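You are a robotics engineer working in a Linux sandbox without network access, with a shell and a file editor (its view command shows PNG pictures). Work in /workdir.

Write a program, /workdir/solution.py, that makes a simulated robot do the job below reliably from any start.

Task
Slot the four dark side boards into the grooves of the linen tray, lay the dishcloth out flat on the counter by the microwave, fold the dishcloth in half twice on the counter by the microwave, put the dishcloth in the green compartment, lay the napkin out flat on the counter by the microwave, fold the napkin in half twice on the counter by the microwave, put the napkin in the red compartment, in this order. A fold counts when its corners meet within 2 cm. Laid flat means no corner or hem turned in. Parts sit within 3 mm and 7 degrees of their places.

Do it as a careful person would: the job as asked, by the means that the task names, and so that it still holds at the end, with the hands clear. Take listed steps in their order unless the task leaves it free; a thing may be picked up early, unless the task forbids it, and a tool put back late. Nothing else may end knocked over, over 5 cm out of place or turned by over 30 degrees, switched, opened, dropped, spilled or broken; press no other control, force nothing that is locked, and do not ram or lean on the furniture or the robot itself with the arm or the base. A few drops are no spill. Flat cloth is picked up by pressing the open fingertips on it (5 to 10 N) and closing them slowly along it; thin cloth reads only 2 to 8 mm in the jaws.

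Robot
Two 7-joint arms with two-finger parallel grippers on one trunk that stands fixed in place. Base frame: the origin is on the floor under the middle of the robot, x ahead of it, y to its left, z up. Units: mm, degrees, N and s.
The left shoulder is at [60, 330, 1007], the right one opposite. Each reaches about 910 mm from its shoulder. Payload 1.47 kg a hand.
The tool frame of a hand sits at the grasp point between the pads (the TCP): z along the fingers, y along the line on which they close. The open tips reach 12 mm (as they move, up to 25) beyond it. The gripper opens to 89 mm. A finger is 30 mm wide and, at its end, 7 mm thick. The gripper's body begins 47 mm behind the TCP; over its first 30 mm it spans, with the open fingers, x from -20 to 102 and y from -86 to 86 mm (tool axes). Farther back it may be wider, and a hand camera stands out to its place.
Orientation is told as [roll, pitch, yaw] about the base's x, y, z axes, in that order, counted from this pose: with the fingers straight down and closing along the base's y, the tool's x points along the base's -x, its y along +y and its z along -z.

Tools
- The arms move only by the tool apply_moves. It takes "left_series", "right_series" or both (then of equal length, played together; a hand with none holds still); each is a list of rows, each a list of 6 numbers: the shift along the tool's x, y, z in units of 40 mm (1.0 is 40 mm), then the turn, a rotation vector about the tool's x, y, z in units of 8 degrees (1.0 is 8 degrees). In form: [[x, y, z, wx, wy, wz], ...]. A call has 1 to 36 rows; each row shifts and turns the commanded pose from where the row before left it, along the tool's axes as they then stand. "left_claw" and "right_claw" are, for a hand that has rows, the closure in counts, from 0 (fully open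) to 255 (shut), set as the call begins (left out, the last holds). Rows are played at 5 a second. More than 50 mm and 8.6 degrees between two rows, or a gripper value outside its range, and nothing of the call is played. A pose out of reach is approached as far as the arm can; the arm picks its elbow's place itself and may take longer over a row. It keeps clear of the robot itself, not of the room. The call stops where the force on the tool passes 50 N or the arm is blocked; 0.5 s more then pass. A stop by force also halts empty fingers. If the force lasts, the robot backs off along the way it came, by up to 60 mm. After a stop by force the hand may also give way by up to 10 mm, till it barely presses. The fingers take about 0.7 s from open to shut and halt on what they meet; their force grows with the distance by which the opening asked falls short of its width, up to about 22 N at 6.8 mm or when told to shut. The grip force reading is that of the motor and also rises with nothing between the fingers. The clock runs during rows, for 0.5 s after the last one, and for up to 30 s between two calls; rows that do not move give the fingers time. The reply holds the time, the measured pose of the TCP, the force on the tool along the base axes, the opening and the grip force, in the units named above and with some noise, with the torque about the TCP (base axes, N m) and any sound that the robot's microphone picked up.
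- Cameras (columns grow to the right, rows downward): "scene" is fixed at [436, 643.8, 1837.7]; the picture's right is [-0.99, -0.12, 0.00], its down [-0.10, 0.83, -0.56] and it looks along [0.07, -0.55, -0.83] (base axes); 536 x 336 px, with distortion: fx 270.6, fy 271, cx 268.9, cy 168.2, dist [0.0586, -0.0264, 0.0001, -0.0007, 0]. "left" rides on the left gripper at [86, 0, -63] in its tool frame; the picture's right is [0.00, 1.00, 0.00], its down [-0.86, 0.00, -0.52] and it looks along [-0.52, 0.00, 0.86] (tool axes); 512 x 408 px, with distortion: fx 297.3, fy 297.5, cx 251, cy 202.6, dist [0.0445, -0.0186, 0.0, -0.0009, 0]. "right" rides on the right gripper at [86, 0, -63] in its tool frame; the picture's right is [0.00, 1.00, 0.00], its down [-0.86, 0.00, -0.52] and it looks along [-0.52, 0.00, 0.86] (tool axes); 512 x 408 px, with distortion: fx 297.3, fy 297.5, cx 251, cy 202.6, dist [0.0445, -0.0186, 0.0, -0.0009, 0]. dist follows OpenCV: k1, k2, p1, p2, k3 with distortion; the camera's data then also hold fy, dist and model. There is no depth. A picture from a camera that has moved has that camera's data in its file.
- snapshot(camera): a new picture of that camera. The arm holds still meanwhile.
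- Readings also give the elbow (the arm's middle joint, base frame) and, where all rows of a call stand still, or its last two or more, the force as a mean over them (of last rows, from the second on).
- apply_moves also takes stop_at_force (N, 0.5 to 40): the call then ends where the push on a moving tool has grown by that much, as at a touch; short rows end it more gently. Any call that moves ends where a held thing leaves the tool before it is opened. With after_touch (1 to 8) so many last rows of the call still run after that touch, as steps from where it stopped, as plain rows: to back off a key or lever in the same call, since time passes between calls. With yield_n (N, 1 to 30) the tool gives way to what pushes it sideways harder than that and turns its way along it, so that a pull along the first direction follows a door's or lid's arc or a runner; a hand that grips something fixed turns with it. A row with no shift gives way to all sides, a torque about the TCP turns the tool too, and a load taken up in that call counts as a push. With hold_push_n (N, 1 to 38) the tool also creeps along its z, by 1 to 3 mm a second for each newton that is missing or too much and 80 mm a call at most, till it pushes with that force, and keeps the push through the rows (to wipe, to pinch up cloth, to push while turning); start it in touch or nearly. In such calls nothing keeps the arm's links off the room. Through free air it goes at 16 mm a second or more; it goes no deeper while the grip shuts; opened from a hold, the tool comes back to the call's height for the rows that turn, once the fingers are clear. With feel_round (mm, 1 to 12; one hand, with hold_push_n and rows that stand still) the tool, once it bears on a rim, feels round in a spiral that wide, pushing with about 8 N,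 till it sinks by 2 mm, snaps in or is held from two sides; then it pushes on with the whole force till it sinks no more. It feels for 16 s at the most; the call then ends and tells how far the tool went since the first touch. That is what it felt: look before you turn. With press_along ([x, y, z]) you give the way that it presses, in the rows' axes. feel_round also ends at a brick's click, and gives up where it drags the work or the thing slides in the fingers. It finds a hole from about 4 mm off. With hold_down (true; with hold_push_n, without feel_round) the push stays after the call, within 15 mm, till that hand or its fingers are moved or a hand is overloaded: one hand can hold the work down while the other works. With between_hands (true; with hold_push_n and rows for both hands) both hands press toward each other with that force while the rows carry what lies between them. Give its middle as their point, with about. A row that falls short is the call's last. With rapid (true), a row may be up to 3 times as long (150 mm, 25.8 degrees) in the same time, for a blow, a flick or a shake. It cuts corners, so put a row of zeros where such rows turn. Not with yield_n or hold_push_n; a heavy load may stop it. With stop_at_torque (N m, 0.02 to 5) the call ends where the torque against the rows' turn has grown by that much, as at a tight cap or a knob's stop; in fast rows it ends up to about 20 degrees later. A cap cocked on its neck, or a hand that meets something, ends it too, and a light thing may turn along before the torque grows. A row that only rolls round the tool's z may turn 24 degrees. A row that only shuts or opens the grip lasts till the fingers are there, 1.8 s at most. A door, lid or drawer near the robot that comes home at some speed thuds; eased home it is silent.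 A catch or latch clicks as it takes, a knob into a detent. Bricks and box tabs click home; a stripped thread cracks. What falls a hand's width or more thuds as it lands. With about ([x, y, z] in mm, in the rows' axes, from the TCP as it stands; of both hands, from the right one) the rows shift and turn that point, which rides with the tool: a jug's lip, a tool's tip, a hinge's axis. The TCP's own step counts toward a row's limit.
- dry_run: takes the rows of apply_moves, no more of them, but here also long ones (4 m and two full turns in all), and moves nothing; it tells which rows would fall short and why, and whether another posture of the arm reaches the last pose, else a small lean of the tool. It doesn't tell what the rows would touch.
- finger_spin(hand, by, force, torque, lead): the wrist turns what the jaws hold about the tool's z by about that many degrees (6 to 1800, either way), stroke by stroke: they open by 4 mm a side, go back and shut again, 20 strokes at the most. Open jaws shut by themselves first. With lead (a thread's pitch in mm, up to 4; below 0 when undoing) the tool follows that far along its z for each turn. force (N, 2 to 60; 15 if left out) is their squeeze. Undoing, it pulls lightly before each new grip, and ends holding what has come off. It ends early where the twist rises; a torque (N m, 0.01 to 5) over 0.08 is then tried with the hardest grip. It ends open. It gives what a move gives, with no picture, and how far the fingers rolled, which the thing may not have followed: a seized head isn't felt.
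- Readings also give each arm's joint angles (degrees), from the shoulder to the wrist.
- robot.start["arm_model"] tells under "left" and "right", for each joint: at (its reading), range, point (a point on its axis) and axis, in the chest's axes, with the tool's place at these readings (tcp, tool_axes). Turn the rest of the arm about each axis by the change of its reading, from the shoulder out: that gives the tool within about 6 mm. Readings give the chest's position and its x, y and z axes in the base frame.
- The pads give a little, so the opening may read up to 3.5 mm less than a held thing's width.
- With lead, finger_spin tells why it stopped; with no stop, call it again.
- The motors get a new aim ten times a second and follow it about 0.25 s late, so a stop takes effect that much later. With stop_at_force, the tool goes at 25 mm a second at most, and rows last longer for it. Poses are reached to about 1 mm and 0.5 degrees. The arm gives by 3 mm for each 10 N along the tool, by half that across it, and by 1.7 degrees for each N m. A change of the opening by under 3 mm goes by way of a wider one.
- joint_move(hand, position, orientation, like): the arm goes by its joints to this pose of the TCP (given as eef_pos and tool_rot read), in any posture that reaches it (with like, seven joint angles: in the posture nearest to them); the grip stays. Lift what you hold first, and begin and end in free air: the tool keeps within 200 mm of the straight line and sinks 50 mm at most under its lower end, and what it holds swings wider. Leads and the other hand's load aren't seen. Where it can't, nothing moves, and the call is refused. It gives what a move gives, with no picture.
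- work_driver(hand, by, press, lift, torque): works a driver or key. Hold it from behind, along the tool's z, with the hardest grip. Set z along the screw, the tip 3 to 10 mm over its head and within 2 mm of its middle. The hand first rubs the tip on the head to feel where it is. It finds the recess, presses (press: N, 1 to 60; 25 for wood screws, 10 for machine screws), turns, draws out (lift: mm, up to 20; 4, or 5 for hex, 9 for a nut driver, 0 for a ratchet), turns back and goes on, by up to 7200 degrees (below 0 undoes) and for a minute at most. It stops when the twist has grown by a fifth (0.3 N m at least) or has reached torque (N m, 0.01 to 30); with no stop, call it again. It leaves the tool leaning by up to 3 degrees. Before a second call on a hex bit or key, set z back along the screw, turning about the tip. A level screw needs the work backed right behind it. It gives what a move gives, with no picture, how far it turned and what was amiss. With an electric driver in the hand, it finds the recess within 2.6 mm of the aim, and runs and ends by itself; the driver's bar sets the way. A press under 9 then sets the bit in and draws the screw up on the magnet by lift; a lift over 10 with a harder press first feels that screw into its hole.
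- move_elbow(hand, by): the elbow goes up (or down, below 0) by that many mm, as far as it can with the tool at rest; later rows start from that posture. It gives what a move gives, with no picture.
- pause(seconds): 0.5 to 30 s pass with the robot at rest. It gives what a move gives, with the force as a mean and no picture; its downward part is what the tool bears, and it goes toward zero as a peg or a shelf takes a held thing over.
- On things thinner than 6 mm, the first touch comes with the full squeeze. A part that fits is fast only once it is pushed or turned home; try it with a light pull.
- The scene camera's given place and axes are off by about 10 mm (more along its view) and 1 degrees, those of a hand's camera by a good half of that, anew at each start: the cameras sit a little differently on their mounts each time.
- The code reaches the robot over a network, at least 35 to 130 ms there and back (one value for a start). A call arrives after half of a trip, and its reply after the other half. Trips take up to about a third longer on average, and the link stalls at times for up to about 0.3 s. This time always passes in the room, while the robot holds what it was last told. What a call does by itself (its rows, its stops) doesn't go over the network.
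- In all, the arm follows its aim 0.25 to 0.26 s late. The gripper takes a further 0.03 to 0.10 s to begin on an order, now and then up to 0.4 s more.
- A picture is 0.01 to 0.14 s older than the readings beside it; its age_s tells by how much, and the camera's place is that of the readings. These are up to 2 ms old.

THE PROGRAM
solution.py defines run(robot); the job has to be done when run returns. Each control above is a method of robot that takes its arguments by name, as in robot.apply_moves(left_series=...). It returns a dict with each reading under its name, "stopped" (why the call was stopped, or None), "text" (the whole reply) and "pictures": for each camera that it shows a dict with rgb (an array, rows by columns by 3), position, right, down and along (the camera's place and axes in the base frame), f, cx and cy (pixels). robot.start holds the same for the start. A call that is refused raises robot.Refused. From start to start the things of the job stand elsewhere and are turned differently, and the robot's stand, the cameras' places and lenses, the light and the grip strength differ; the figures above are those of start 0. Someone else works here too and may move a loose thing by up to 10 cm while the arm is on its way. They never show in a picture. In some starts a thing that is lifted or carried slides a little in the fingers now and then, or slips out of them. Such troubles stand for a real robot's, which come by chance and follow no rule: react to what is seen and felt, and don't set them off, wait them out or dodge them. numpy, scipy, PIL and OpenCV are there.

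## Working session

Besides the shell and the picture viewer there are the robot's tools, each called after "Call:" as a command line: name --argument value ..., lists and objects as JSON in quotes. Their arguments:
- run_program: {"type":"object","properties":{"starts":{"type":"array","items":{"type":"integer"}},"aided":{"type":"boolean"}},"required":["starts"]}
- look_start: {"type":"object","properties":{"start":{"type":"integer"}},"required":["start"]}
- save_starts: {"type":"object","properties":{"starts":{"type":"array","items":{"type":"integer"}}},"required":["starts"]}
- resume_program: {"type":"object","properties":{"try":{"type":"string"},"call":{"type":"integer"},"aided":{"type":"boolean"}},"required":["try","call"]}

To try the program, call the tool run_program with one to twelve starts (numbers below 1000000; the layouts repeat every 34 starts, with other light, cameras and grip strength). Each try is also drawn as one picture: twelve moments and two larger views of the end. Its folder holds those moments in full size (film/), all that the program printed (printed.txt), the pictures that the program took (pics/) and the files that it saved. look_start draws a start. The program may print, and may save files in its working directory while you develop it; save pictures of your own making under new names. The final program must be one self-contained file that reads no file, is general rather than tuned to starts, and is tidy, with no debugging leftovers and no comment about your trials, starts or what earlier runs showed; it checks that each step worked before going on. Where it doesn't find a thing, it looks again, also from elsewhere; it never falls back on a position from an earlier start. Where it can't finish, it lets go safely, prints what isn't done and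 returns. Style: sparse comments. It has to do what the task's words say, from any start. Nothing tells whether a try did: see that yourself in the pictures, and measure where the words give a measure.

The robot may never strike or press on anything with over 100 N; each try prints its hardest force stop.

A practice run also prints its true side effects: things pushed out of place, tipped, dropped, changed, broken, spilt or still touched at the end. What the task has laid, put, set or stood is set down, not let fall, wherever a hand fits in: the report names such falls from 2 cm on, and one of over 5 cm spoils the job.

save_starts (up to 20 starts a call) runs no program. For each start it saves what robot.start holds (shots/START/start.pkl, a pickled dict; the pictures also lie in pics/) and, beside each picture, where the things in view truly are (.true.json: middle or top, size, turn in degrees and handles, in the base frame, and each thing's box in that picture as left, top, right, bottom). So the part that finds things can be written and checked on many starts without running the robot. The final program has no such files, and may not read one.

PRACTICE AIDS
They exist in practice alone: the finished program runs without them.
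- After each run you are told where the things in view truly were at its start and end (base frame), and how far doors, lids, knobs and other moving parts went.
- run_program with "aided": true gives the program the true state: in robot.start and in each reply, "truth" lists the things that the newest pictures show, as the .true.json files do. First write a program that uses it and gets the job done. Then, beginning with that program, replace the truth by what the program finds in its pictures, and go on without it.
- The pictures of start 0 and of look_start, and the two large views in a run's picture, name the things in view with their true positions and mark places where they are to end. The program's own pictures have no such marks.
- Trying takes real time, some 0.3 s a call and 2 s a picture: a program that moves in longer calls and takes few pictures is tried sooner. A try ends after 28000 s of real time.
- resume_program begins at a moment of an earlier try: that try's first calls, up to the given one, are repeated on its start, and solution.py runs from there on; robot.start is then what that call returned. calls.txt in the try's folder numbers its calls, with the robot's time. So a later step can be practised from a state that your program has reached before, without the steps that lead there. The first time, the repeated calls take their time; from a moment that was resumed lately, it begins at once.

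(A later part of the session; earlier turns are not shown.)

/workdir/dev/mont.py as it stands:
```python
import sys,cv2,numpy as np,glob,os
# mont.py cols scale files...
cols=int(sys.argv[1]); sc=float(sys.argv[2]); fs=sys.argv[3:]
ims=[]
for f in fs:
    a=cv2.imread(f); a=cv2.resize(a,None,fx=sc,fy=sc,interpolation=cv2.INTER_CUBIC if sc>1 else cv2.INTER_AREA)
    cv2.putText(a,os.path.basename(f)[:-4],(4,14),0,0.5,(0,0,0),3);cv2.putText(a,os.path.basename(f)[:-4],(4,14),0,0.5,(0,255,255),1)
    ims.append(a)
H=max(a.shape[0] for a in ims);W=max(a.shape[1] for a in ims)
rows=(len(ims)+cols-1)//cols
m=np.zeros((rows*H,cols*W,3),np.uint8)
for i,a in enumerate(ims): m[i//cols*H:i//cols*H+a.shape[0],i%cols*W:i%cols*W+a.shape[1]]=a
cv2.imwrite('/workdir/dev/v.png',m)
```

View /workdir/dev/v.png

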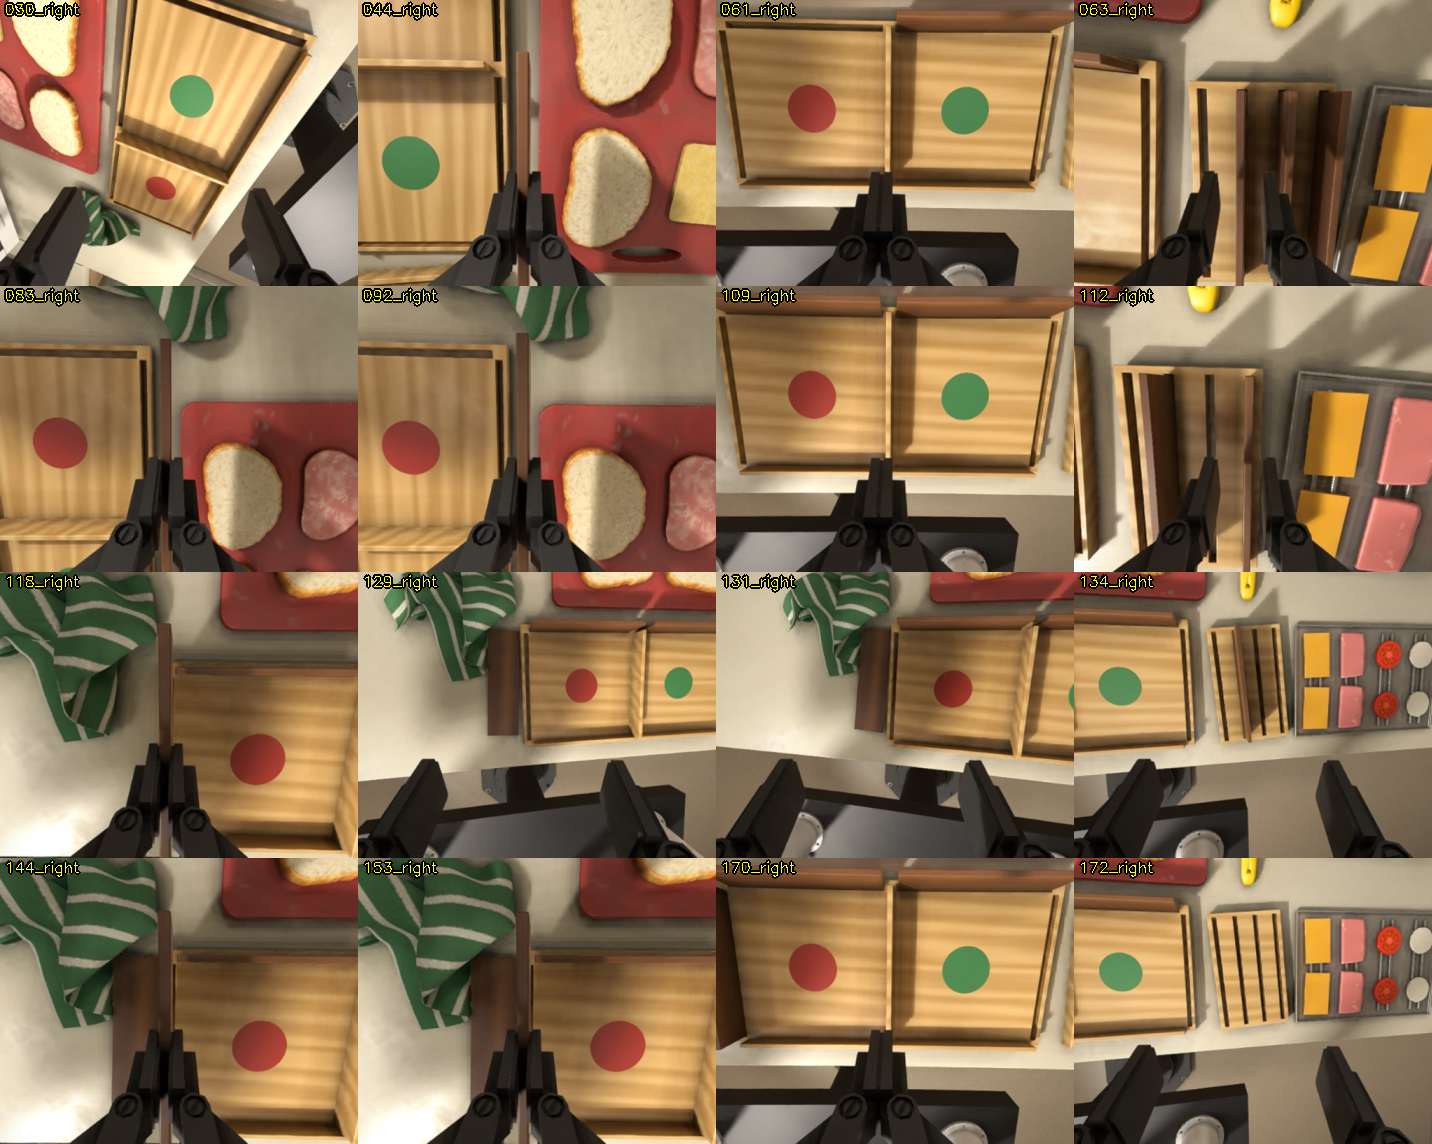

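```bash
cd /workdir && ls parts dev | head -120; wc -l parts/*; cat dev/final.sh
```

```text
dev:
base0.py
base1.py
cal.sh
chk.py
chk2.py
chk3.py
colour.py
cr.py
crop.py
curl.py
cz.py
dbg.py
droop.py
ed.py
f1.py
f2.py
fin.py
final.sh
final_v1.py
final_v2.py
fk.py
fl.py
flats.py
flatstat.py
fs.py
h_linen_old.py
hs.py
i_linen_037.py
i_linen_mid.py
irons.py
keep043
keep045
keep049
keep051
keep052
keep053
keep061
knots.py
knots2.py
lay.py
lg.sh
lib.py
lint.py
mine.py
mine2.py
mine3.py
mine4.py
mine5.py
mined.pkl
mk.sh
mkset.py
mock.py
mock2.py
mont.py
ov.py
pairs.py
pin.py
pk.py
plan.py
pol.py
pu.py
raw.py
recal.py
recal_076_510.pkl
recal_076_514.pkl
recal_076_516.pkl
recal_076_518.pkl
recal_076_519.pkl
recal_076_520.pkl
recal_076_521.pkl
recal_076_522.pkl
recal_076_523.pkl
recal_076_525.pkl
recal_076_527.pkl
recal_076_528.pkl
res.sh
sc.py
scenes0.png
scenes1.png
scenes2.png
seq.py
show.sh
sides.py
slid.py
sol.py
sp.py
spr.py
st.py
story.py
strip.py
strips.py
stw.py
sum.sh
summ.py
t_all.py
t_b1.py
t_b2.py
t_b3.py
t_b4.py
t_b5.py
t_boards.py
t_cloth.py
t_e1.py
t_e10.py
t_e11.py
t_e12.py
t_e13.py
t_e14.py
t_e15.py
t_e16.py
t_e17.py
t_e18.py
t_e19.py
t_e2.py
t_e20.py
t_e21.py
t_e22.py
t_e23.py
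t_e24.py
  276 parts/a_core.py
  112 parts/b_tray.py
   75 parts/c_boardsee.py
  178 parts/d_clothsee.py
   15 parts/e_counter.py
  114 parts/f_survey.py
  275 parts/g_boards.py
  271 parts/h_fingers.py
  381 parts/i_linen.py
   21 parts/z_run.py
 1718 total
#!/bin/bash
# final.sh : the self-contained program
cd /workdir; cat parts/[a-z]_*.py | grep -v '#D$' > solution.py; python3 -m py_compile solution.py && python3 -m pyflakes solution.py 2>/dev/null; wc -l solution.py
```

```bash
cd /workdir && cat parts/g_boards.py
```

```text
class Joiner:
    """Moves the side boards from the rack into the tray's grooves with the right hand."""

    HAND = "right"
    LEAN, DIP, CARRY, GAPE, TOUCH = 20.0, 2.5, 72.0, 26.0, 27.7
    GRASP = np.array([6.0, 4.0])

    def __init__(self, place):
        self.place, self.arms = place, place.arms
        self.top = place.counter + BOARD_TOP
        self.depth = TRAY_FLOOR + BOARD_HEIGHT - BOARD_TOP
        self.grasp = self.GRASP.copy()
        self.waiting, self.disturbed, self.source, self.fallen = [], False, None, None

    def holding(self, middle, yaw, rise=0.0, dip=0.0):
        """The hand's pose with the held board's top edge at middle, raised, and dipped at its near end."""
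        ahead = self.grasp[0] - np.radians(dip) * (BOARD_HEIGHT + self.grasp[1])
        return pose(middle + ahead * heading(yaw), self.top + self.grasp[1] + rise, yaw - 180,
                    (self.LEAN + dip) * heading(yaw))

    def has_board(self):
        return 2 < self.arms.width(self.HAND) < 8

    def trayward(self, middle, yaw):
        return heading(nearest(yaw + 90, bearing(self.place.tray.xy - middle), 180))

    def views_of(self, centre):
        arms, views = self.arms, []
        for lean in (-10, 10):
            above = arms.viewpoint(self.HAND, np.r_[centre, self.top], 310, -180, (25, lean))
            arms.move({self.HAND: above}, grip=OPEN, rest=1)
            views.append(arms.look(self.HAND))
        return views

    def find_boards(self):
        tray = self.place.tray
        for spot in ((0, -290), (90, -330), (0, -420), (140, -150), (0, 100)):
            centre = tray.place(*spot)
            views = self.views_of(centre)
            boards = [(middle, yaw) for middle, yaw in standing_boards(views, centre, self.top)
                      if (np.abs(tray.local(middle)) > TRAY_HALF + 20).any()
                      and (not self.source or abs(nearest(yaw - self.source[1], 0, 180)) < 45)]
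            self.fallen = self.disturbed and lying_board(views, centre, tray.z + BOARD_THICK)
            if boards or self.fallen:
                return sorted(boards, key=lambda board: np.linalg.norm(board[0] - tray.xy))
        raise Failure("no side board was found")

    def fetch(self):
        arms, hand = self.arms, self.HAND
        for attempt in range(12):
            self.grasp = self.GRASP.copy()
            self.waiting = self.waiting or self.find_boards()
            if self.fallen and (attempt % 3 == 2 or not self.waiting):
                self.waiting = []
                if self.pick_flat(*self.fallen) and self.pass_over():
                    return
                continue
            middle, yaw = self.waiting.pop(attempt // 2 % len(self.waiting))
            ahead = middle + 15 * heading(yaw)
            arms.move({hand: [self.holding(ahead, yaw, self.CARRY), self.holding(ahead, yaw, 36)]},
                      step=[80, 30], grip=self.GAPE, rest=1)
            seen = board_close_up(arms.look(hand), middle, yaw, self.top)
            log("closeup", None if seen is None else seen - middle)  #D
            if seen is None and self.disturbed and attempt % 2:
                # A board that slipped may lean on this one and hide its edge.
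                seen = middle + 5 * self.trayward(middle, yaw)
            if seen is not None and self.pick(seen, yaw):
                self.source = seen, yaw
                return
            arms.move({hand: shifted(arms.aim[hand], z=60)}, step=30)
            self.waiting = []
        raise Failure("a side board could not be picked up")

    def pick(self, middle, yaw, rise=0.0):
        arms, hand = self.arms, self.HAND
        self.grasp = self.GRASP.copy()
        arms.move({hand: [self.holding(middle, yaw, rise + 29), self.holding(middle, yaw, rise)]}, step=5, stop_at_force=5)
        if arms.measured(hand)[2] < self.top + rise + 17:
            arms.grip([hand], 0)
            say(arms, hand, "gripped")  #D
            if arms.width(hand) > 1.5 * BOARD_THICK:
                self.single_out(middle, yaw)
                rise = self.depth
            now = arms.measured(hand)
            self.grasp = np.array([(now[:2] - middle) @ heading(yaw), now[2] - self.top - rise])
        if self.has_board():
            arms.move({hand: [shifted(arms.aim[hand], z=z) for z in (16, self.CARRY)]}, step=[6, 30])
        if not self.has_board():
            self.disturbed = True
            arms.grip([hand], self.GAPE)
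        return self.has_board()

    def single_out(self, middle, yaw):
        """Draw a board that leans on its neighbour upright, let one of them sink into a slot, and grip above that one."""
        arms, hand = self.arms, self.HAND
        aside = 15 * self.trayward(middle, yaw)
        arms.move({hand: shifted(arms.aim[hand], aside, 15)}, step=5, rest=2)
        say(arms, hand, "pair")  #D
        for rise in (23, 27, 30, 32):
            arms.grip([hand], 17)
            arms.move({hand: self.holding(middle + aside, yaw, rise)}, step=3)
            arms.grip([hand], 0)
            say(arms, hand, "single")  #D
            if self.has_board():
                break

    def retrieve(self, xy):
        """If the board that slipped out near xy lies in the tray, pick it up before another one walls it in."""
        tray = self.place.tray
        self.disturbed, self.grasp = True, self.GRASP.copy()
        fallen = lying_board(self.views_of(xy), xy, tray.z + BOARD_THICK)
        if fallen and (np.abs(tray.local(fallen[0])) < TRAY_HALF).all() and self.pick_flat(*fallen):
            self.pass_over()

    def pick_flat(self, middle, yaw):
        """Take a fallen board by its long edges."""
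        arms, hand = self.arms, self.HAND
        flat = pose(middle, self.place.counter + 12, yaw - 180)
        arms.move({hand: [shifted(flat, z=z) for z in (120, 70)]}, step=[80, 30], grip=72, rest=1)
        arms.move({hand: flat}, step=4, stop_at_force=3)
        say(arms, hand, "flat touch")  #D
        arms.move({hand: shifted(arms.aim[hand], z=shortening(72) - shortening(BOARD_HEIGHT))})
        arms.grip([hand], 0)
        arms.move({hand: shifted(flat, z=150)}, step=20)
        say(arms, hand, "flat up")  #D
        return abs(arms.width(hand) - BOARD_HEIGHT) < 6

    def pass_over(self):
        """Pass a board that is held by its edges to the left hand and back, to hold it upright by its faces."""
        arms, rest = self.arms, self.place.rest_pose("left")
        top = np.r_[arms.shoulder["right"][:2] + (450, 210), self.top + 150]
        roll = lean_matrix((0, -38))
        edges = pose(top[:2] - (0, 18), top[2] - BOARD_HEIGHT / 2, -180, (0, 90))
        end, faces = pose(top[:2] - (78, 0), top[2] - 2, 0, (45, 0)), self.holding(top[:2], 180, 150)
        offered, taken = (pose_of(top + roll @ (p[:3] - top), roll @ axes(p), p[3]) for p in (edges, end))
        for giver, offer, take, gape in (("right", offered, taken, 72), ("left", end, faces, self.GAPE)):
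            taker = OTHER[giver]
            if arms.move({giver: offer, taker: backed(take, 70)}, step=45, turn=14):
                break
            arms.grip([taker], self.GAPE)
            arms.sync()
            arms.move({giver: offer, taker: take}, step=10, rest=1)
            arms.grip([taker], 0)
            for h in HANDS: say(arms, h, "passed"); arms.look(h)  #D
            arms.grip([giver], gape)
            arms.move({giver: [backed(offer, 70), shifted(backed(offer, 90), z=50)]}, step=20)
        arms.move({"left": rest}, step=60)
        return self.has_board()

    def line_up(self, groove):
        """Measure the groove and the held board in one picture, with the board's end clear of the tray."""
        arms, hand = self.arms, self.HAND
        for attempt in range(4):
            tray = self.place.tray
            middle, yaw = tray.place(*groove[:2]), tray.yaw + groove[2]
            beyond = tray.place(groove[0] + 30, groove[1])
            arms.move({hand: self.holding(beyond, yaw, self.CARRY)}, step=45, turn=14, rest=1)
            if not self.has_board():
                raise Mishap("the board slipped out")
            view = arms.look(hand)
            offset = self.place.tray_offset(view)
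            if attempt > 1 and (offset is None or np.linalg.norm(offset) < 6):
                offset = np.zeros(2) if offset is None else np.clip(offset, -1.4, 1.4)
            if offset is not None and np.linalg.norm(offset) < 2:
                now = arms.measured(hand)
                held = board_close_up(view, now[:2] - self.grasp[0] * heading(yaw), yaw, now[2] - self.grasp[1])
                log("offset", offset, "grasp", self.grasp, "inhand", None if held is None else np.array([heading(yaw), heading(yaw + 90)]) @ (now[:2] - held))  #D
                if held is not None:
                    self.grasp[0] = (now[:2] - held) @ heading(yaw)
                    offset += np.clip((now[:2] - held) @ heading(yaw + 90), -1, 1) * heading(yaw + 90)
                return middle + offset, yaw
            log("NOTE offset", offset)  #D
            self.place.relocate_tray(hand)
        raise Failure("the linen tray keeps moving")

    def regrip(self, groove):
        """Stand the board on the tray's floor, aslant over its groove, and take a fresh hold of it."""
        arms, hand = self.arms, self.HAND
        middle, yaw = self.line_up(groove)
        yaw += 2.5 * np.sign(groove[1])
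        self.grasp[1] = self.GRASP[1]
        standing = self.holding(middle, yaw, self.depth)
        arms.move({hand: shifted(standing, z=55)})
        arms.move({hand: standing}, step=5, stop_at_force=3)
        arms.grip([hand], 10)
        arms.move({hand: standing}, step=3, stop_at_force=8)
        arms.grip([hand], 0)
        self.grasp[1] += arms.measured(hand)[2] - standing[2]
        say(arms, hand, "regripped")  #D
        arms.move({hand: shifted(standing, z=self.CARRY - self.depth)}, step=20)

    def slot(self, middle, yaw):
        """Dip the near corner into the groove, slide it to the groove's end, and lower the rest."""
        arms, hand = self.arms, self.HAND
        drop = np.radians(self.DIP) * (BOARD_LENGTH / 2 + self.grasp[0])

        def dipped(along, aside, corner_height):
            return self.holding(middle + along * heading(yaw) + aside * heading(yaw + 90), yaw,
                                self.depth + drop + corner_height, self.DIP)

        arms.move({hand: dipped(3, 0, 22)}, step=25)
        for aside in (0, 0.8, -0.8, 1.6, -1.6):
            corner = middle + (3 - BOARD_LENGTH / 2) * heading(yaw) + aside * heading(yaw + 90)
            arms.sync([hand])
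            if arms.move({hand: [dipped(3, aside, 6), dipped(3, aside, 2)]}, step=[5, 4], stop_at_force=3):
                raise Mishap("the board has slid in the fingers")
            arms.settle(hand, dipped(3, aside, 2), np.r_[corner, self.place.tray.z + 2], 0.45)
            arms.aim[hand] = dipped(3, aside, 2 + arms.measured(hand)[2] - dipped(3, aside, 2)[2])
            arms.move({hand: dipped(3, aside, -4.5)}, step=2, stop_at_force=2.5)
            say(arms, hand, "corner %s" % (arms.measured(hand) - dipped(3, 0, 0)).round(1))  #D
            if arms.measured(hand)[2] < dipped(3, aside, -1.4)[2]:
                break
        else:
            raise Mishap("the groove was not felt")
        for along in (-1.5, -3):
            arms.move({hand: dipped(along, aside, -4.5)}, step=2)
            say(arms, hand, "slid %s" % (arms.measured(hand) - dipped(0, 0, 0)).round(1))  #D
            level = self.holding(middle + (along + 1) * heading(yaw) + aside * heading(yaw + 90), yaw)
            arms.move({hand: [dipped(along, aside, -9.3), shifted(level, z=1.5), shifted(level, z=-3)]},
                      step=2, turn=1, stop_at_force=6)
            say(arms, hand, "down %s" % (arms.measured(hand) - level).round(1))  #D
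            if arms.measured(hand)[2] < level[2] + 4:
                break

    def press_home(self, middle, yaw):
        """Let go, and press on the top edge to feel that the board is home; else pick it up again."""
        arms, hand = self.arms, self.HAND
        arms.grip([hand], 18)
        home = pose(middle, self.top + self.TOUCH, yaw - 180, self.LEAN * heading(yaw))
        over = shifted(home, z=14)
        arms.move({hand: [shifted(arms.aim[hand], z=34), over]}, step=20)
        arms.move({hand: [over, over, shifted(home, z=-8)]}, step=3, grip=0, stop_at_force=4)
        proud = arms.measured(hand)[2] - home[2]
        say(arms, hand, "pressed %.1f" % proud)  #D
        arms.move({hand: shifted(over, z=14)})
        if proud > 2.2:
            arms.grip([hand], self.GAPE)
            self.pick(middle, yaw, proud)
        if not -3 < proud <= 2.2:
            raise Mishap("the board is not home")

    def fit(self, groove):
        for attempt in range(6):
            try:
                if not self.has_board():
                    self.fetch()
                if attempt or self.disturbed:
                    self.regrip(groove)
                middle, yaw = self.line_up(groove)
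                self.slot(middle, yaw)
                return self.press_home(middle, yaw)
            except Mishap:
                log("MISHAP", __import__("sys").exc_info()[1])  #D
                clear = self.arms.measured(self.HAND)
                clear[2] = self.top + self.CARRY + 10
                self.arms.move({self.HAND: clear}, step=20)
                if not self.has_board():
                    self.retrieve(clear[:2])
        raise Failure("a side board would not go into its groove")

    def recover(self):
        """Put a board that is still held back where it stood."""
        arms, hand = self.arms, self.HAND
        if self.source and self.has_board():
            arms.move({hand: self.holding(*self.source, self.CARRY)}, step=45, turn=14)
            arms.move({hand: self.holding(*self.source)}, step=5, stop_at_force=4)
        arms.grip([hand], self.GAPE)
        arms.move({hand: shifted(arms.aim[hand], z=80)}, step=30)

    def work(self):
        for groove in GROOVES:
            self.fit(groove)
            self.place.relocate_tray(self.HAND)
```

```bash
cd /workdir && cat parts/b_tray.py parts/c_boardsee.py parts/f_survey.py parts/z_run.py
```

```text
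def sharp_edge(view, points, normals, reach):
    """Slide pixels along their normals to where the colour is halfway between its two sides."""
    offsets = np.linspace(-reach, reach, 21)
    taps = (points[:, None] + offsets[:, None] * normals[:, None]).astype(np.float32)
    profile = cv2.remap(view.rgb.astype(np.float32), taps, None, cv2.INTER_LINEAR)
    inner, outer = profile[:, :2].mean(1, keepdims=True), profile[:, -2:].mean(1, keepdims=True)
    share = ((profile - inner) * (outer - inner)).sum(2) / (((outer - inner) ** 2).sum(2) + 1e-6)
    beyond = np.clip(2 * share - 0.5, 0, 1).sum(1)
    return points + normals * ((len(offsets) / 2 - beyond) * (offsets[1] - offsets[0]))[:, None]


def disc_outlines(view):
    """Outlines of the round green and red marks that lie on light wood."""
    red, blue = view.tints()
    wood = (red > 0.05) & (red < 0.55) & (blue < -0.18)
    found = {"green": [], "red": []}
    for colour, level in (("green", -0.12 - red), ("red", red - 0.66), ("red", red - 0.42)):
        fine = cv2.resize(level, None, fx=3, fy=3, interpolation=cv2.INTER_LINEAR) > 0
        for contour in cv2.findContours(fine.astype(np.uint8), cv2.RETR_LIST, cv2.CHAIN_APPROX_NONE)[0]:
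            if len(contour) < 40:
                continue
            outline = (contour[:, 0] - 1) / 3.0
            centre, size, angle = cv2.fitEllipse(outline.astype(np.float32))
            if not min(size) > max(3, 0.3 * max(size)):
                continue
            frame = np.array([heading(angle), heading(angle + 90)])
            roundness = np.abs(np.linalg.norm(2 * (outline - centre) @ frame.T / size, axis=1) - 1).max()
            spokes = heading(np.arange(0, 360, 10)).T * size / 2 @ frame
            ring = np.rint(centre + spokes * (1.05 + 7 / min(size))).astype(int)
            inside = (ring >= 0).all() and (ring < red.shape[::-1]).all()
            if roundness < 0.02 + 3 / min(size) and inside and wood[ring[:, 1], ring[:, 0]].mean() > 0.7:
                normals = spokes / np.linalg.norm(spokes, axis=1, keepdims=True)
                found[colour].append(sharp_edge(view, centre + spokes, normals, min(4, min(size) / 3)))
    return found


def locate_marks(view):
    """Rough places of the two marks from one picture, by their known size and spacing."""
    found = disc_outlines(view)
    for outlines in itertools.product(found["green"], found["red"]):
        rims = [view.on_level(outline, view.origin[2] - 1) - view.origin[:2] for outline in outlines]
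        circles = [cv2.minEnclosingCircle((1000 * rim).astype(np.float32)) for rim in rims]
        centres = np.array([centre for centre, _ in circles]) / 1000
        drop = DISC_GAP / np.linalg.norm(centres[1] - centres[0])
        if all(abs(radius / 1000 * drop / DISC_RADIUS - 1) < 0.25 for _, radius in circles):
            return view.origin + drop * np.c_[centres, [-1, -1]]
    return None


class Frame:
    """A level frame."""

    def __init__(self, x, y, z, yaw):
        self.xy, self.z, self.yaw = np.array([x, y]), z, yaw

    def place(self, x, y):
        return self.xy + x * heading(self.yaw) + y * heading(self.yaw + 90)

    def local(self, xy):
        return (xy - self.xy) @ np.array([heading(self.yaw), heading(self.yaw + 90)]).T


class Tray(Frame):
    """The tray's frame: midway between the marks, y toward the red one, z on its floor."""

    @classmethod
    def from_marks(cls, marks):
        return cls(*marks.mean(0), bearing(marks[1] - marks[0]) - 90)

    def mark(self, colour):
        return self.place(0, DISC_GAP / 2 * (1 if colour == "red" else -1))

    def sightings(self, view):
        """The marks that the picture shows about where they are expected."""
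        seen = {}
        for colour, outlines in disc_outlines(view).items():
            for outline in outlines:
                rim = view.on_level(outline, self.z)
                radius = np.linalg.norm(rim - rim.mean(0), axis=1).mean()
                if np.linalg.norm(rim.mean(0) - self.mark(colour)) < 120 and abs(radius - DISC_RADIUS) < 8:
                    seen[colour] = (view.picture, colour, outline)
        return list(seen.values())


def colour_cast(sightings):
    """By how much the light and the camera shift the green mark's tints."""
    tints = []
    for picture, colour, outline in sightings:
        if colour == "green":
            columns, rows = ((outline + outline.mean(0)) / 2).astype(int).T
            tints.append([tint[rows, columns] for tint in View(picture).tints()])
    return (np.median(tints, axis=(0, 2)) - GREEN_DISC_TINTS).tolist()


def fit_tray(sightings, tray, mount, free_mount):
    """Fit the tray, and with free_mount the camera's mount and the tray's height, to the marks' outlines."""
    def unpack(v):
        return Tray(v[0], v[1], v[5] if free_mount else tray.z, v[2]), (v[6:] if free_mount else mount)

    def misfit(v):
        guess, seat = unpack(v)
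        errors = [seat * [0.1, 0.1, 0.1, 1, 1, 1], [0.05 * (guess.yaw - tray.yaw)]]
        for picture, colour, outline in sightings:
            rim = View(picture, seat).on_level(outline, guess.z)
            errors.append(np.linalg.norm(rim - guess.mark(colour), axis=1) - v[3 + (colour == "red")])
        return np.concatenate(errors)

    first = [*tray.xy, tray.yaw, DISC_RADIUS, DISC_RADIUS] + ([tray.z, *mount] if free_mount else [])
    fit = least_squares(misfit, first)
    return (*unpack(fit.x), np.sqrt(np.mean(fit.fun[7:] ** 2)))


def level_grid(centre, yaw, along, across):
    """Level places, rows running along the heading yaw and columns to its left."""
    return centre + along[:, None, None] * heading(yaw) + across[None, :, None] * heading(yaw + 90)


def dark_wood(view):
    red, blue = view.tints()
    return (red > 0.25) & (red < 0.72) & (red + 0.55 * blue > 0.11) & (blue < -0.08)


def standing_boards(views, centre, z):
    """Top edges of boards: narrow brown stripes that all the views put at the same place at height z."""
    span = np.arange(-260.0, 260.0)
    tops = [(view, view.rgb[..., 0] * dark_wood(view).astype(np.float32)) for view in views]
    shade = np.min([view.sample(top, level_grid(centre, 0, span, span), z) for view, top in tops], axis=0)
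    hits = []
    for yaw in np.arange(-90, 90, 1.0):
        taps = (level_grid(-span[0], yaw, span, span)[..., ::-1]).astype(np.float32)
        turned = cv2.blur(cv2.remap(shade, taps, None, cv2.INTER_LINEAR), (3, 1))
        flank = np.maximum(np.roll(turned, 6, 1), np.roll(turned, -6, 1))
        score = cv2.blur(np.clip((turned - flank) / (0.4 * turned + 12), 0, 1), (5, int(BOARD_LENGTH) - 1))
        peaks = np.argwhere((score > 0.52) & (score == cv2.dilate(score, np.ones((61, 15)))))
        hits += [(score[i, j], centre + span[i] * heading(yaw) + span[j] * heading(yaw + 90), yaw) for i, j in peaks]
    boards = []
    for score, middle, yaw in sorted(hits, key=lambda hit: -hit[0]):
        apart = (abs((middle - other) @ heading(turn + 90)) > 10 or np.linalg.norm(middle - other) > 120 for other, turn in boards)
        if score > 0.75 * max(hit[0] for hit in hits) and all(apart):
            boards.append((middle, yaw))
            log("  board", float(score), middle, yaw)  #D
    return boards


def lying_board(views, centre, z):
    """The middle and the bearing of a board that lies flat at about height z; None if there is none."""
    span = np.arange(-260.0, 260.0)
    grid = level_grid(centre, 0, span, span)
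    masks = [dark_wood(view) & (view.rgb[..., 0] < np.percentile(view.rgb[..., 0], 75)) for view in views]
    brown = np.min([view.sample(mask.astype(np.uint8), grid, z) for view, mask in zip(views, masks)], axis=0)
    brown = cv2.morphologyEx(cv2.medianBlur(brown, 7), cv2.MORPH_OPEN, disc(12))
    for contour in cv2.findContours(brown, cv2.RETR_EXTERNAL, cv2.CHAIN_APPROX_NONE)[0]:
        middle, sides, turn = cv2.minAreaRect(grid[contour[:, 0, 1], contour[:, 0, 0]].astype(np.float32))
        log("  lying?", np.array(middle), np.array(sides), turn)  #D
        if np.allclose(sorted(sides), (BOARD_HEIGHT, BOARD_LENGTH), 0.05, 6):
            return np.array(middle), nearest(turn + 90 * (sides[0] < sides[1]), 0, 180)
    return None


def board_close_up(view, middle, yaw, z):
    """Refine a top edge's middle from the half that lies under the camera; None if it isn't there."""
    across, light = np.arange(-12, 12.1, 0.25), np.log(view.rgb.astype(np.float32) + 20)
    half = int(BOARD_THICK / 2 / 0.25)
    stations, offsets = np.array([35.0, 53.0, 71.0]), []
    brown = dark_wood(view).astype(np.float32)
    for station in stations:
        grid = level_grid(middle, yaw, station + np.arange(-9, 9, 0.5), across)
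        slope = ndimage.gaussian_filter1d(view.sample(light, grid, z).mean(0), 1.5, axis=0, order=1)
        edge = np.sqrt(np.linalg.norm(slope, axis=1))
        share = ndimage.uniform_filter1d(view.sample(brown, grid, z).mean(0), 2 * half - 6)
        offsets.append(across[np.argmax(np.roll(edge, half) * np.roll(edge, -half) * share * (np.abs(across) < 9))])
    middle = middle + np.median(offsets) * heading(yaw + 90)
    spine = view.sample(brown, level_grid(middle, yaw, np.arange(30.0, 65.0), np.zeros(1)), z)
    if np.diff(np.sort(offsets)).min() > 1 or spine.mean() < 0.8:
        return None
    along = np.arange(-30, 25, 0.25)
    strip = view.sample(light, level_grid(middle, yaw, BOARD_LENGTH / 2 + along, np.arange(-1.5, 1.6, 0.5)), z)
    strip = ndimage.gaussian_filter1d(strip.mean(1), 1.5, axis=0)
    tint = strip[:, [0, 2]] - strip[:, [1]]
    beyond = np.linalg.norm(tint - np.median(tint[:40], axis=0), axis=1) > 0.13
    change = np.argmax(ndimage.binary_opening(beyond, np.ones(4)))
    if change < 20:
        return None
    edge = np.linalg.norm(np.gradient(strip, axis=0), axis=1)
    return middle + along[change - 8 + np.argmax(edge[change - 8:change + 3])] * heading(yaw)


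class Workplace:
    """The arms, and what has been measured of the tray and the counter."""

    def __init__(self, robot):
        self.arms = Arms(robot)
        self.tray = None
        self.counter = None
        self.table = None
        self.left_edge = None

    def rest_pose(self, hand):
        shoulder = self.arms.shoulder[hand]
        return pose(shoulder[:2] + [400, 60 * SIDE[hand]], shoulder[2] + 170, 180 * SIDE[hand])

    def survey(self):
        """Find the tray, and calibrate each hand's camera on its marks."""
        arms = self.arms
        for camera in ("scene", "left", "right"):
            marks = locate_marks(View(arms.robot.start["pictures"][camera]))
            if marks is not None:
                self.tray = Tray.from_marks(marks)
        arms.move({hand: self.rest_pose(hand) for hand in HANDS})
        if self.tray is None:
            self.tray = Tray.from_marks(self.search_tray("right"))
        self.calibrate("left")
        floor = self.tray.z
        arms.move({"left": self.rest_pose("left")})
        self.calibrate("right")
        self.counter = (floor + self.tray.z) / 2 - TRAY_FLOOR

    def search_tray(self, hand):
        arms = self.arms
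        for x, y in itertools.product((450, 520), (180, 300, 60)):
            place = arms.shoulder[hand] + [x, -y * SIDE[hand], 260]
            arms.move({hand: arms.reaching(hand, pose(place, place[2], 180 * SIDE[hand], (20, 0)))})
            marks = locate_marks(arms.look(hand))
            if marks is not None:
                return marks
        raise Failure("the linen tray was not found")

    def calibrate(self, hand):
        arms = self.arms
        stations = [(400, 180, 30, 0.0, -0.2), (330, 100, 15, 0.0, 0.05), (330, 150, 10, 0.3, -0.2),
                    (200, 180, 25, 0.0, -0.05), (320, 200, 0, -0.3, -0.25), (330, 255, 15, 0.0, 0.05)]
        for _ in range(3):
            sightings = []
            for distance, yaw, lean, right, down in stations:
                middle = np.r_[self.tray.xy, self.tray.z]
                lean = lean * arms.outward(hand, middle)
                arms.move({hand: arms.viewpoint(hand, middle, distance, yaw * SIDE[hand], lean, right, down)}, rest=1)
                sightings += self.tray.sightings(arms.look(hand))
            if len(sightings) >= 8:
                tray, mount, misfit = fit_tray(sightings, self.tray, np.zeros(6), True)
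                log("calib", hand, len(sightings), tray.xy, tray.z, tray.yaw, mount, misfit)  #D
                if misfit < 0.5:
                    self.tray, arms.mount[hand], arms.cast[hand] = tray, mount, colour_cast(sightings)
                    log("  cast", *arms.cast[hand])  #D
                    return
            self.tray = Tray.from_marks(self.search_tray(hand))
        raise Failure("the %s camera could not be calibrated" % hand)

    def relocate_tray(self, hand, bare_marks=2):
        arms, tray = self.arms, self.tray
        for shift in (0, 0, 40, -40):
            target = np.r_[tray.place(0, shift), tray.z]
            above = arms.viewpoint(hand, target, 260, 180 * SIDE[hand] + tray.yaw, 20 * heading(tray.yaw))
            arms.move({hand: above}, step=45, turn=14, rest=1)
            sightings = tray.sightings(arms.look(hand))
            if len(sightings) >= bare_marks:
                self.tray = fit_tray(sightings, tray, arms.mount[hand], False)[0]
                log("tray", self.tray.xy, self.tray.yaw)  #D
                return
            tray = Tray.from_marks(self.search_tray(hand))
            tray.z = self.tray.z
        raise Failure("the linen tray was lost")

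    def overlook(self, xy):
        """A picture of the counter around xy, with the right hand out of the way."""
        above = self.arms.viewpoint("left", np.r_[xy, self.counter], 470, 180, (22, 0))
        self.arms.move({"left": above, "right": self.rest_pose("right")}, grip=OPEN, rest=1)
        for hand in HANDS:
            self.arms.untwist(hand)
        return self.arms.look("left")

    def find_table(self):
        """The frame of the free counter: on its front edge, midway between the tray and its left edge."""
        tray = self.tray
        for x, y in ((80, 420), (0, 500), (-40, 350)):
            view = self.overlook(tray.place(x, y))
            front = counter_edge(view, self.counter, tray.place(0, y), tray.yaw,
                                 np.arange(-300.0, -20), np.arange(-150.0, 150, 2))
            side = front and counter_edge(view, self.counter, front[0], front[1] - 90,
                                          np.arange(y - 800.0, y - 500), np.arange(60.0, 260, 2))
            if side:
                left = heading(front[1] + 90)
                self.left_edge = ((side[0] - tray.xy) @ left - TRAY_HALF[1]) / 2 + 9
                self.table = Frame(*(side[0] - self.left_edge * left), self.counter, front[1])
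                return self.table
        raise Failure("the counter's edges were not found")

    def inland(self, xy):
        """How far a place is from the counter's nearest edge."""
        x, y = self.table.local(xy)
        return min(x, self.left_edge - y)

    def tray_offset(self, view):
        """How far the marks in this picture lie from where they are expected; None if unseen."""
        gaps = []
        for _, colour, outline in self.tray.sightings(view):
            rim = view.on_level(outline, self.tray.z) - self.tray.mark(colour)
            gaps.append(np.linalg.lstsq(np.c_[2 * rim, np.ones(len(rim))], (rim ** 2).sum(1), rcond=None)[0][:2])
        return np.mean(gaps, axis=0) if gaps else None


def run(robot):
    place = Workplace(robot)
    jobs = [("slot the side boards into the tray", Joiner),
            ("flatten, fold and stow the dishcloth", functools.partial(Linen, colour="green")),
            ("flatten, fold and stow the napkin", functools.partial(Linen, colour="red"))]
    troubles = Failure, Mishap, robot.Refused
    worker = None
    try:
        place.survey()
        while jobs:
            worker = jobs[0][1](place)
            worker.work()
            del jobs[0]
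    except troubles as trouble:
        print("Not done (%s): %s." % (trouble, "; ".join(name for name, _ in jobs)))
        if worker:
            with contextlib.suppress(*troubles):
                worker.recover()
    place.arms.move({hand: place.rest_pose(hand) for hand in HANDS}, step=60)
```

```bash
cd /workdir && P=runs/077_start573/pics && python3 dev/mont.py 2 1.5 $P/118_right.png $P/129_right.png $P/144_right.png $P/153_right.png
```

```text
(no output)
```

View /workdir/dev/v.png

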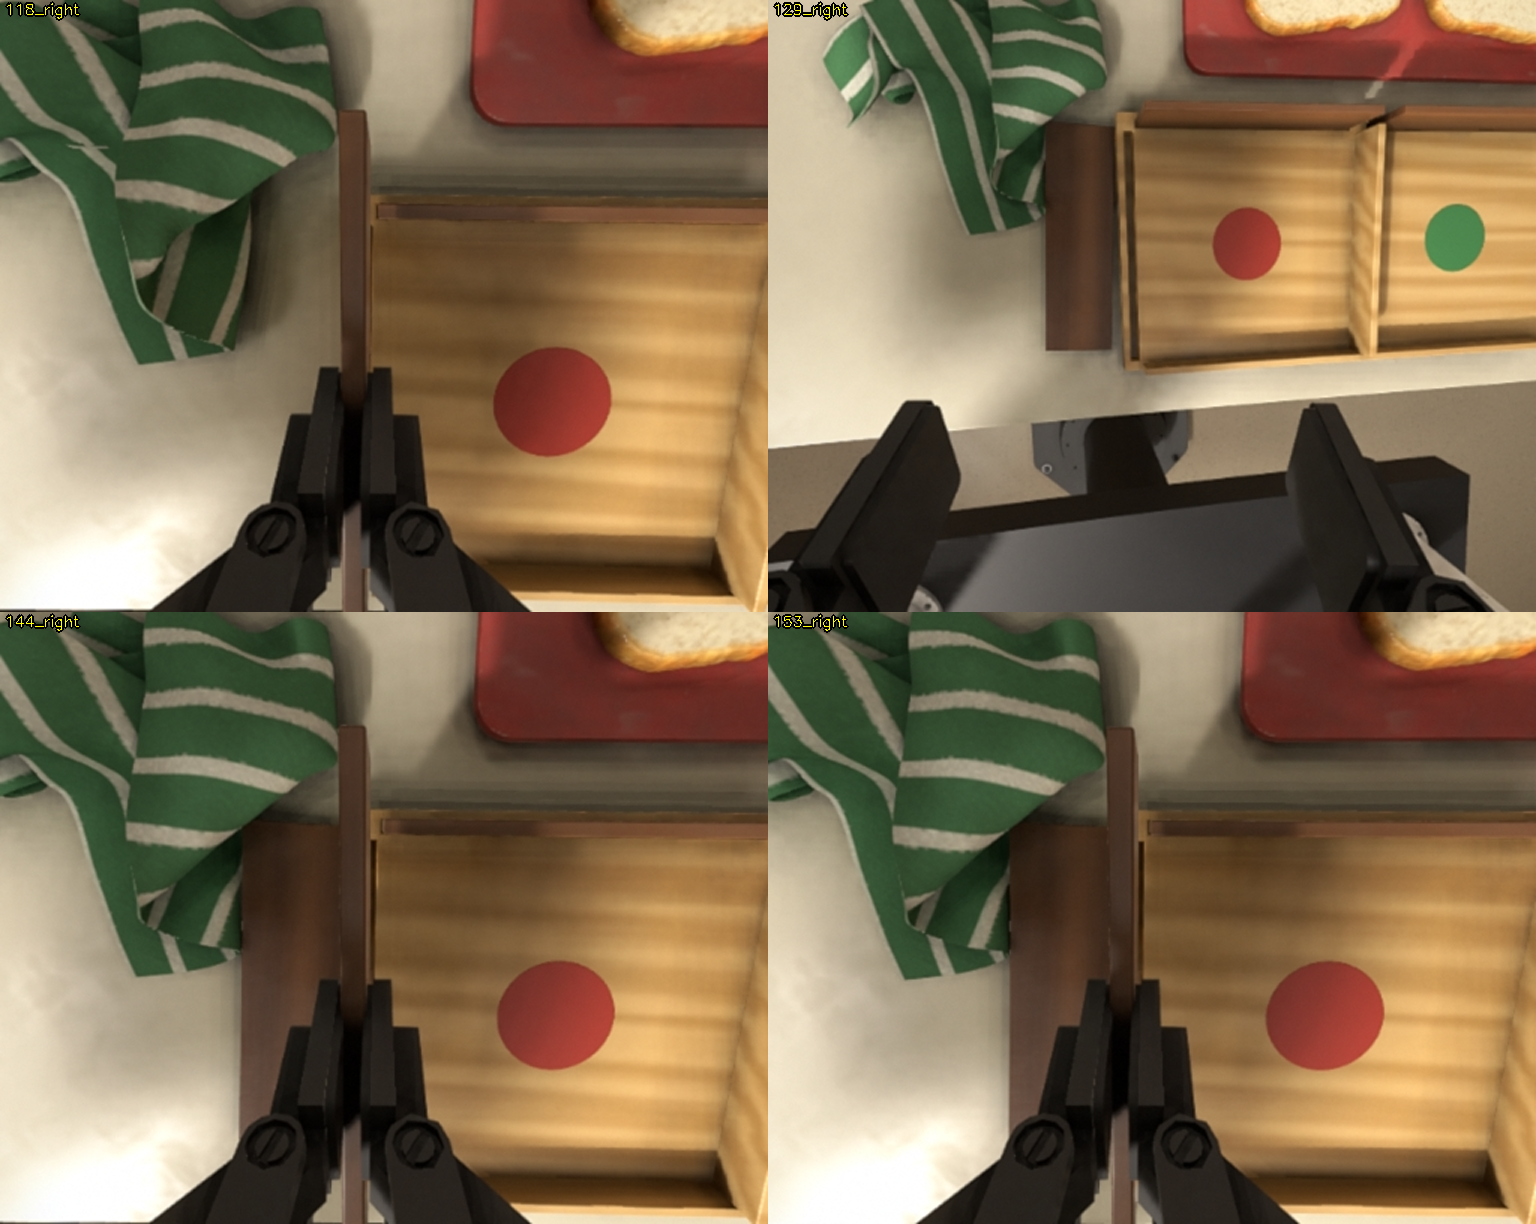

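```bash
cd /workdir && P=runs/077_start573/pics && ls $P/*right.png | tail -14 | xargs -n1 basename | tr '\n' ' '; python3 dev/mont.py 3 1.0 $P/170_right.png $P/186_right.png $P/190_right.png $P/192_right.png $(ls $P/*right.png | tail -2); sed -n 160,200p runs/077_start573/calls.txt; ls runs/077_start573/film
```

```text
186_right.png 188_right.png 190_right.png 192_right.png 200_right.png 202_right.png 205_right.png 207_right.png 209_right.png 211_right.png 213_right.png 216_right.png 218_right.png 220_right.png 160 191.9 s snapshot
161 195.6 s apply_moves
162 195.7 s snapshot
163 196.8 s apply_moves
164 196.8 s snapshot
165 201.4 s apply_moves
166 204.8 s apply_moves
167 205.6 s apply_moves
168 206.9 s apply_moves
169 208.8 s apply_moves
170 210.6 s apply_moves
171 210.7 s snapshot
172 211.8 s apply_moves
173 211.8 s snapshot
174 215.8 s apply_moves
175 215.8 s snapshot
176 217.6 s apply_moves
177 217.6 s snapshot
178 220.4 s apply_moves
179 220.4 s snapshot
180 221.5 s apply_moves
181 221.6 s snapshot
182 226.3 s apply_moves
183 226.3 s snapshot
184 227.3 s apply_moves
185 227.3 s snapshot
186 231.5 s apply_moves
187 231.5 s snapshot
188 233.3 s apply_moves
189 233.3 s snapshot
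190 236.9 s apply_moves
191 238.2 s apply_moves
192 240.1 s apply_moves
00_0s.png
01_16s.png
02_32s.png
03_50s.png
04_69s.png
05_87s.png
06_105s.png
07_127s.png
08_152s.png
09_179s.png
10_216s.png
11_240s.png
```

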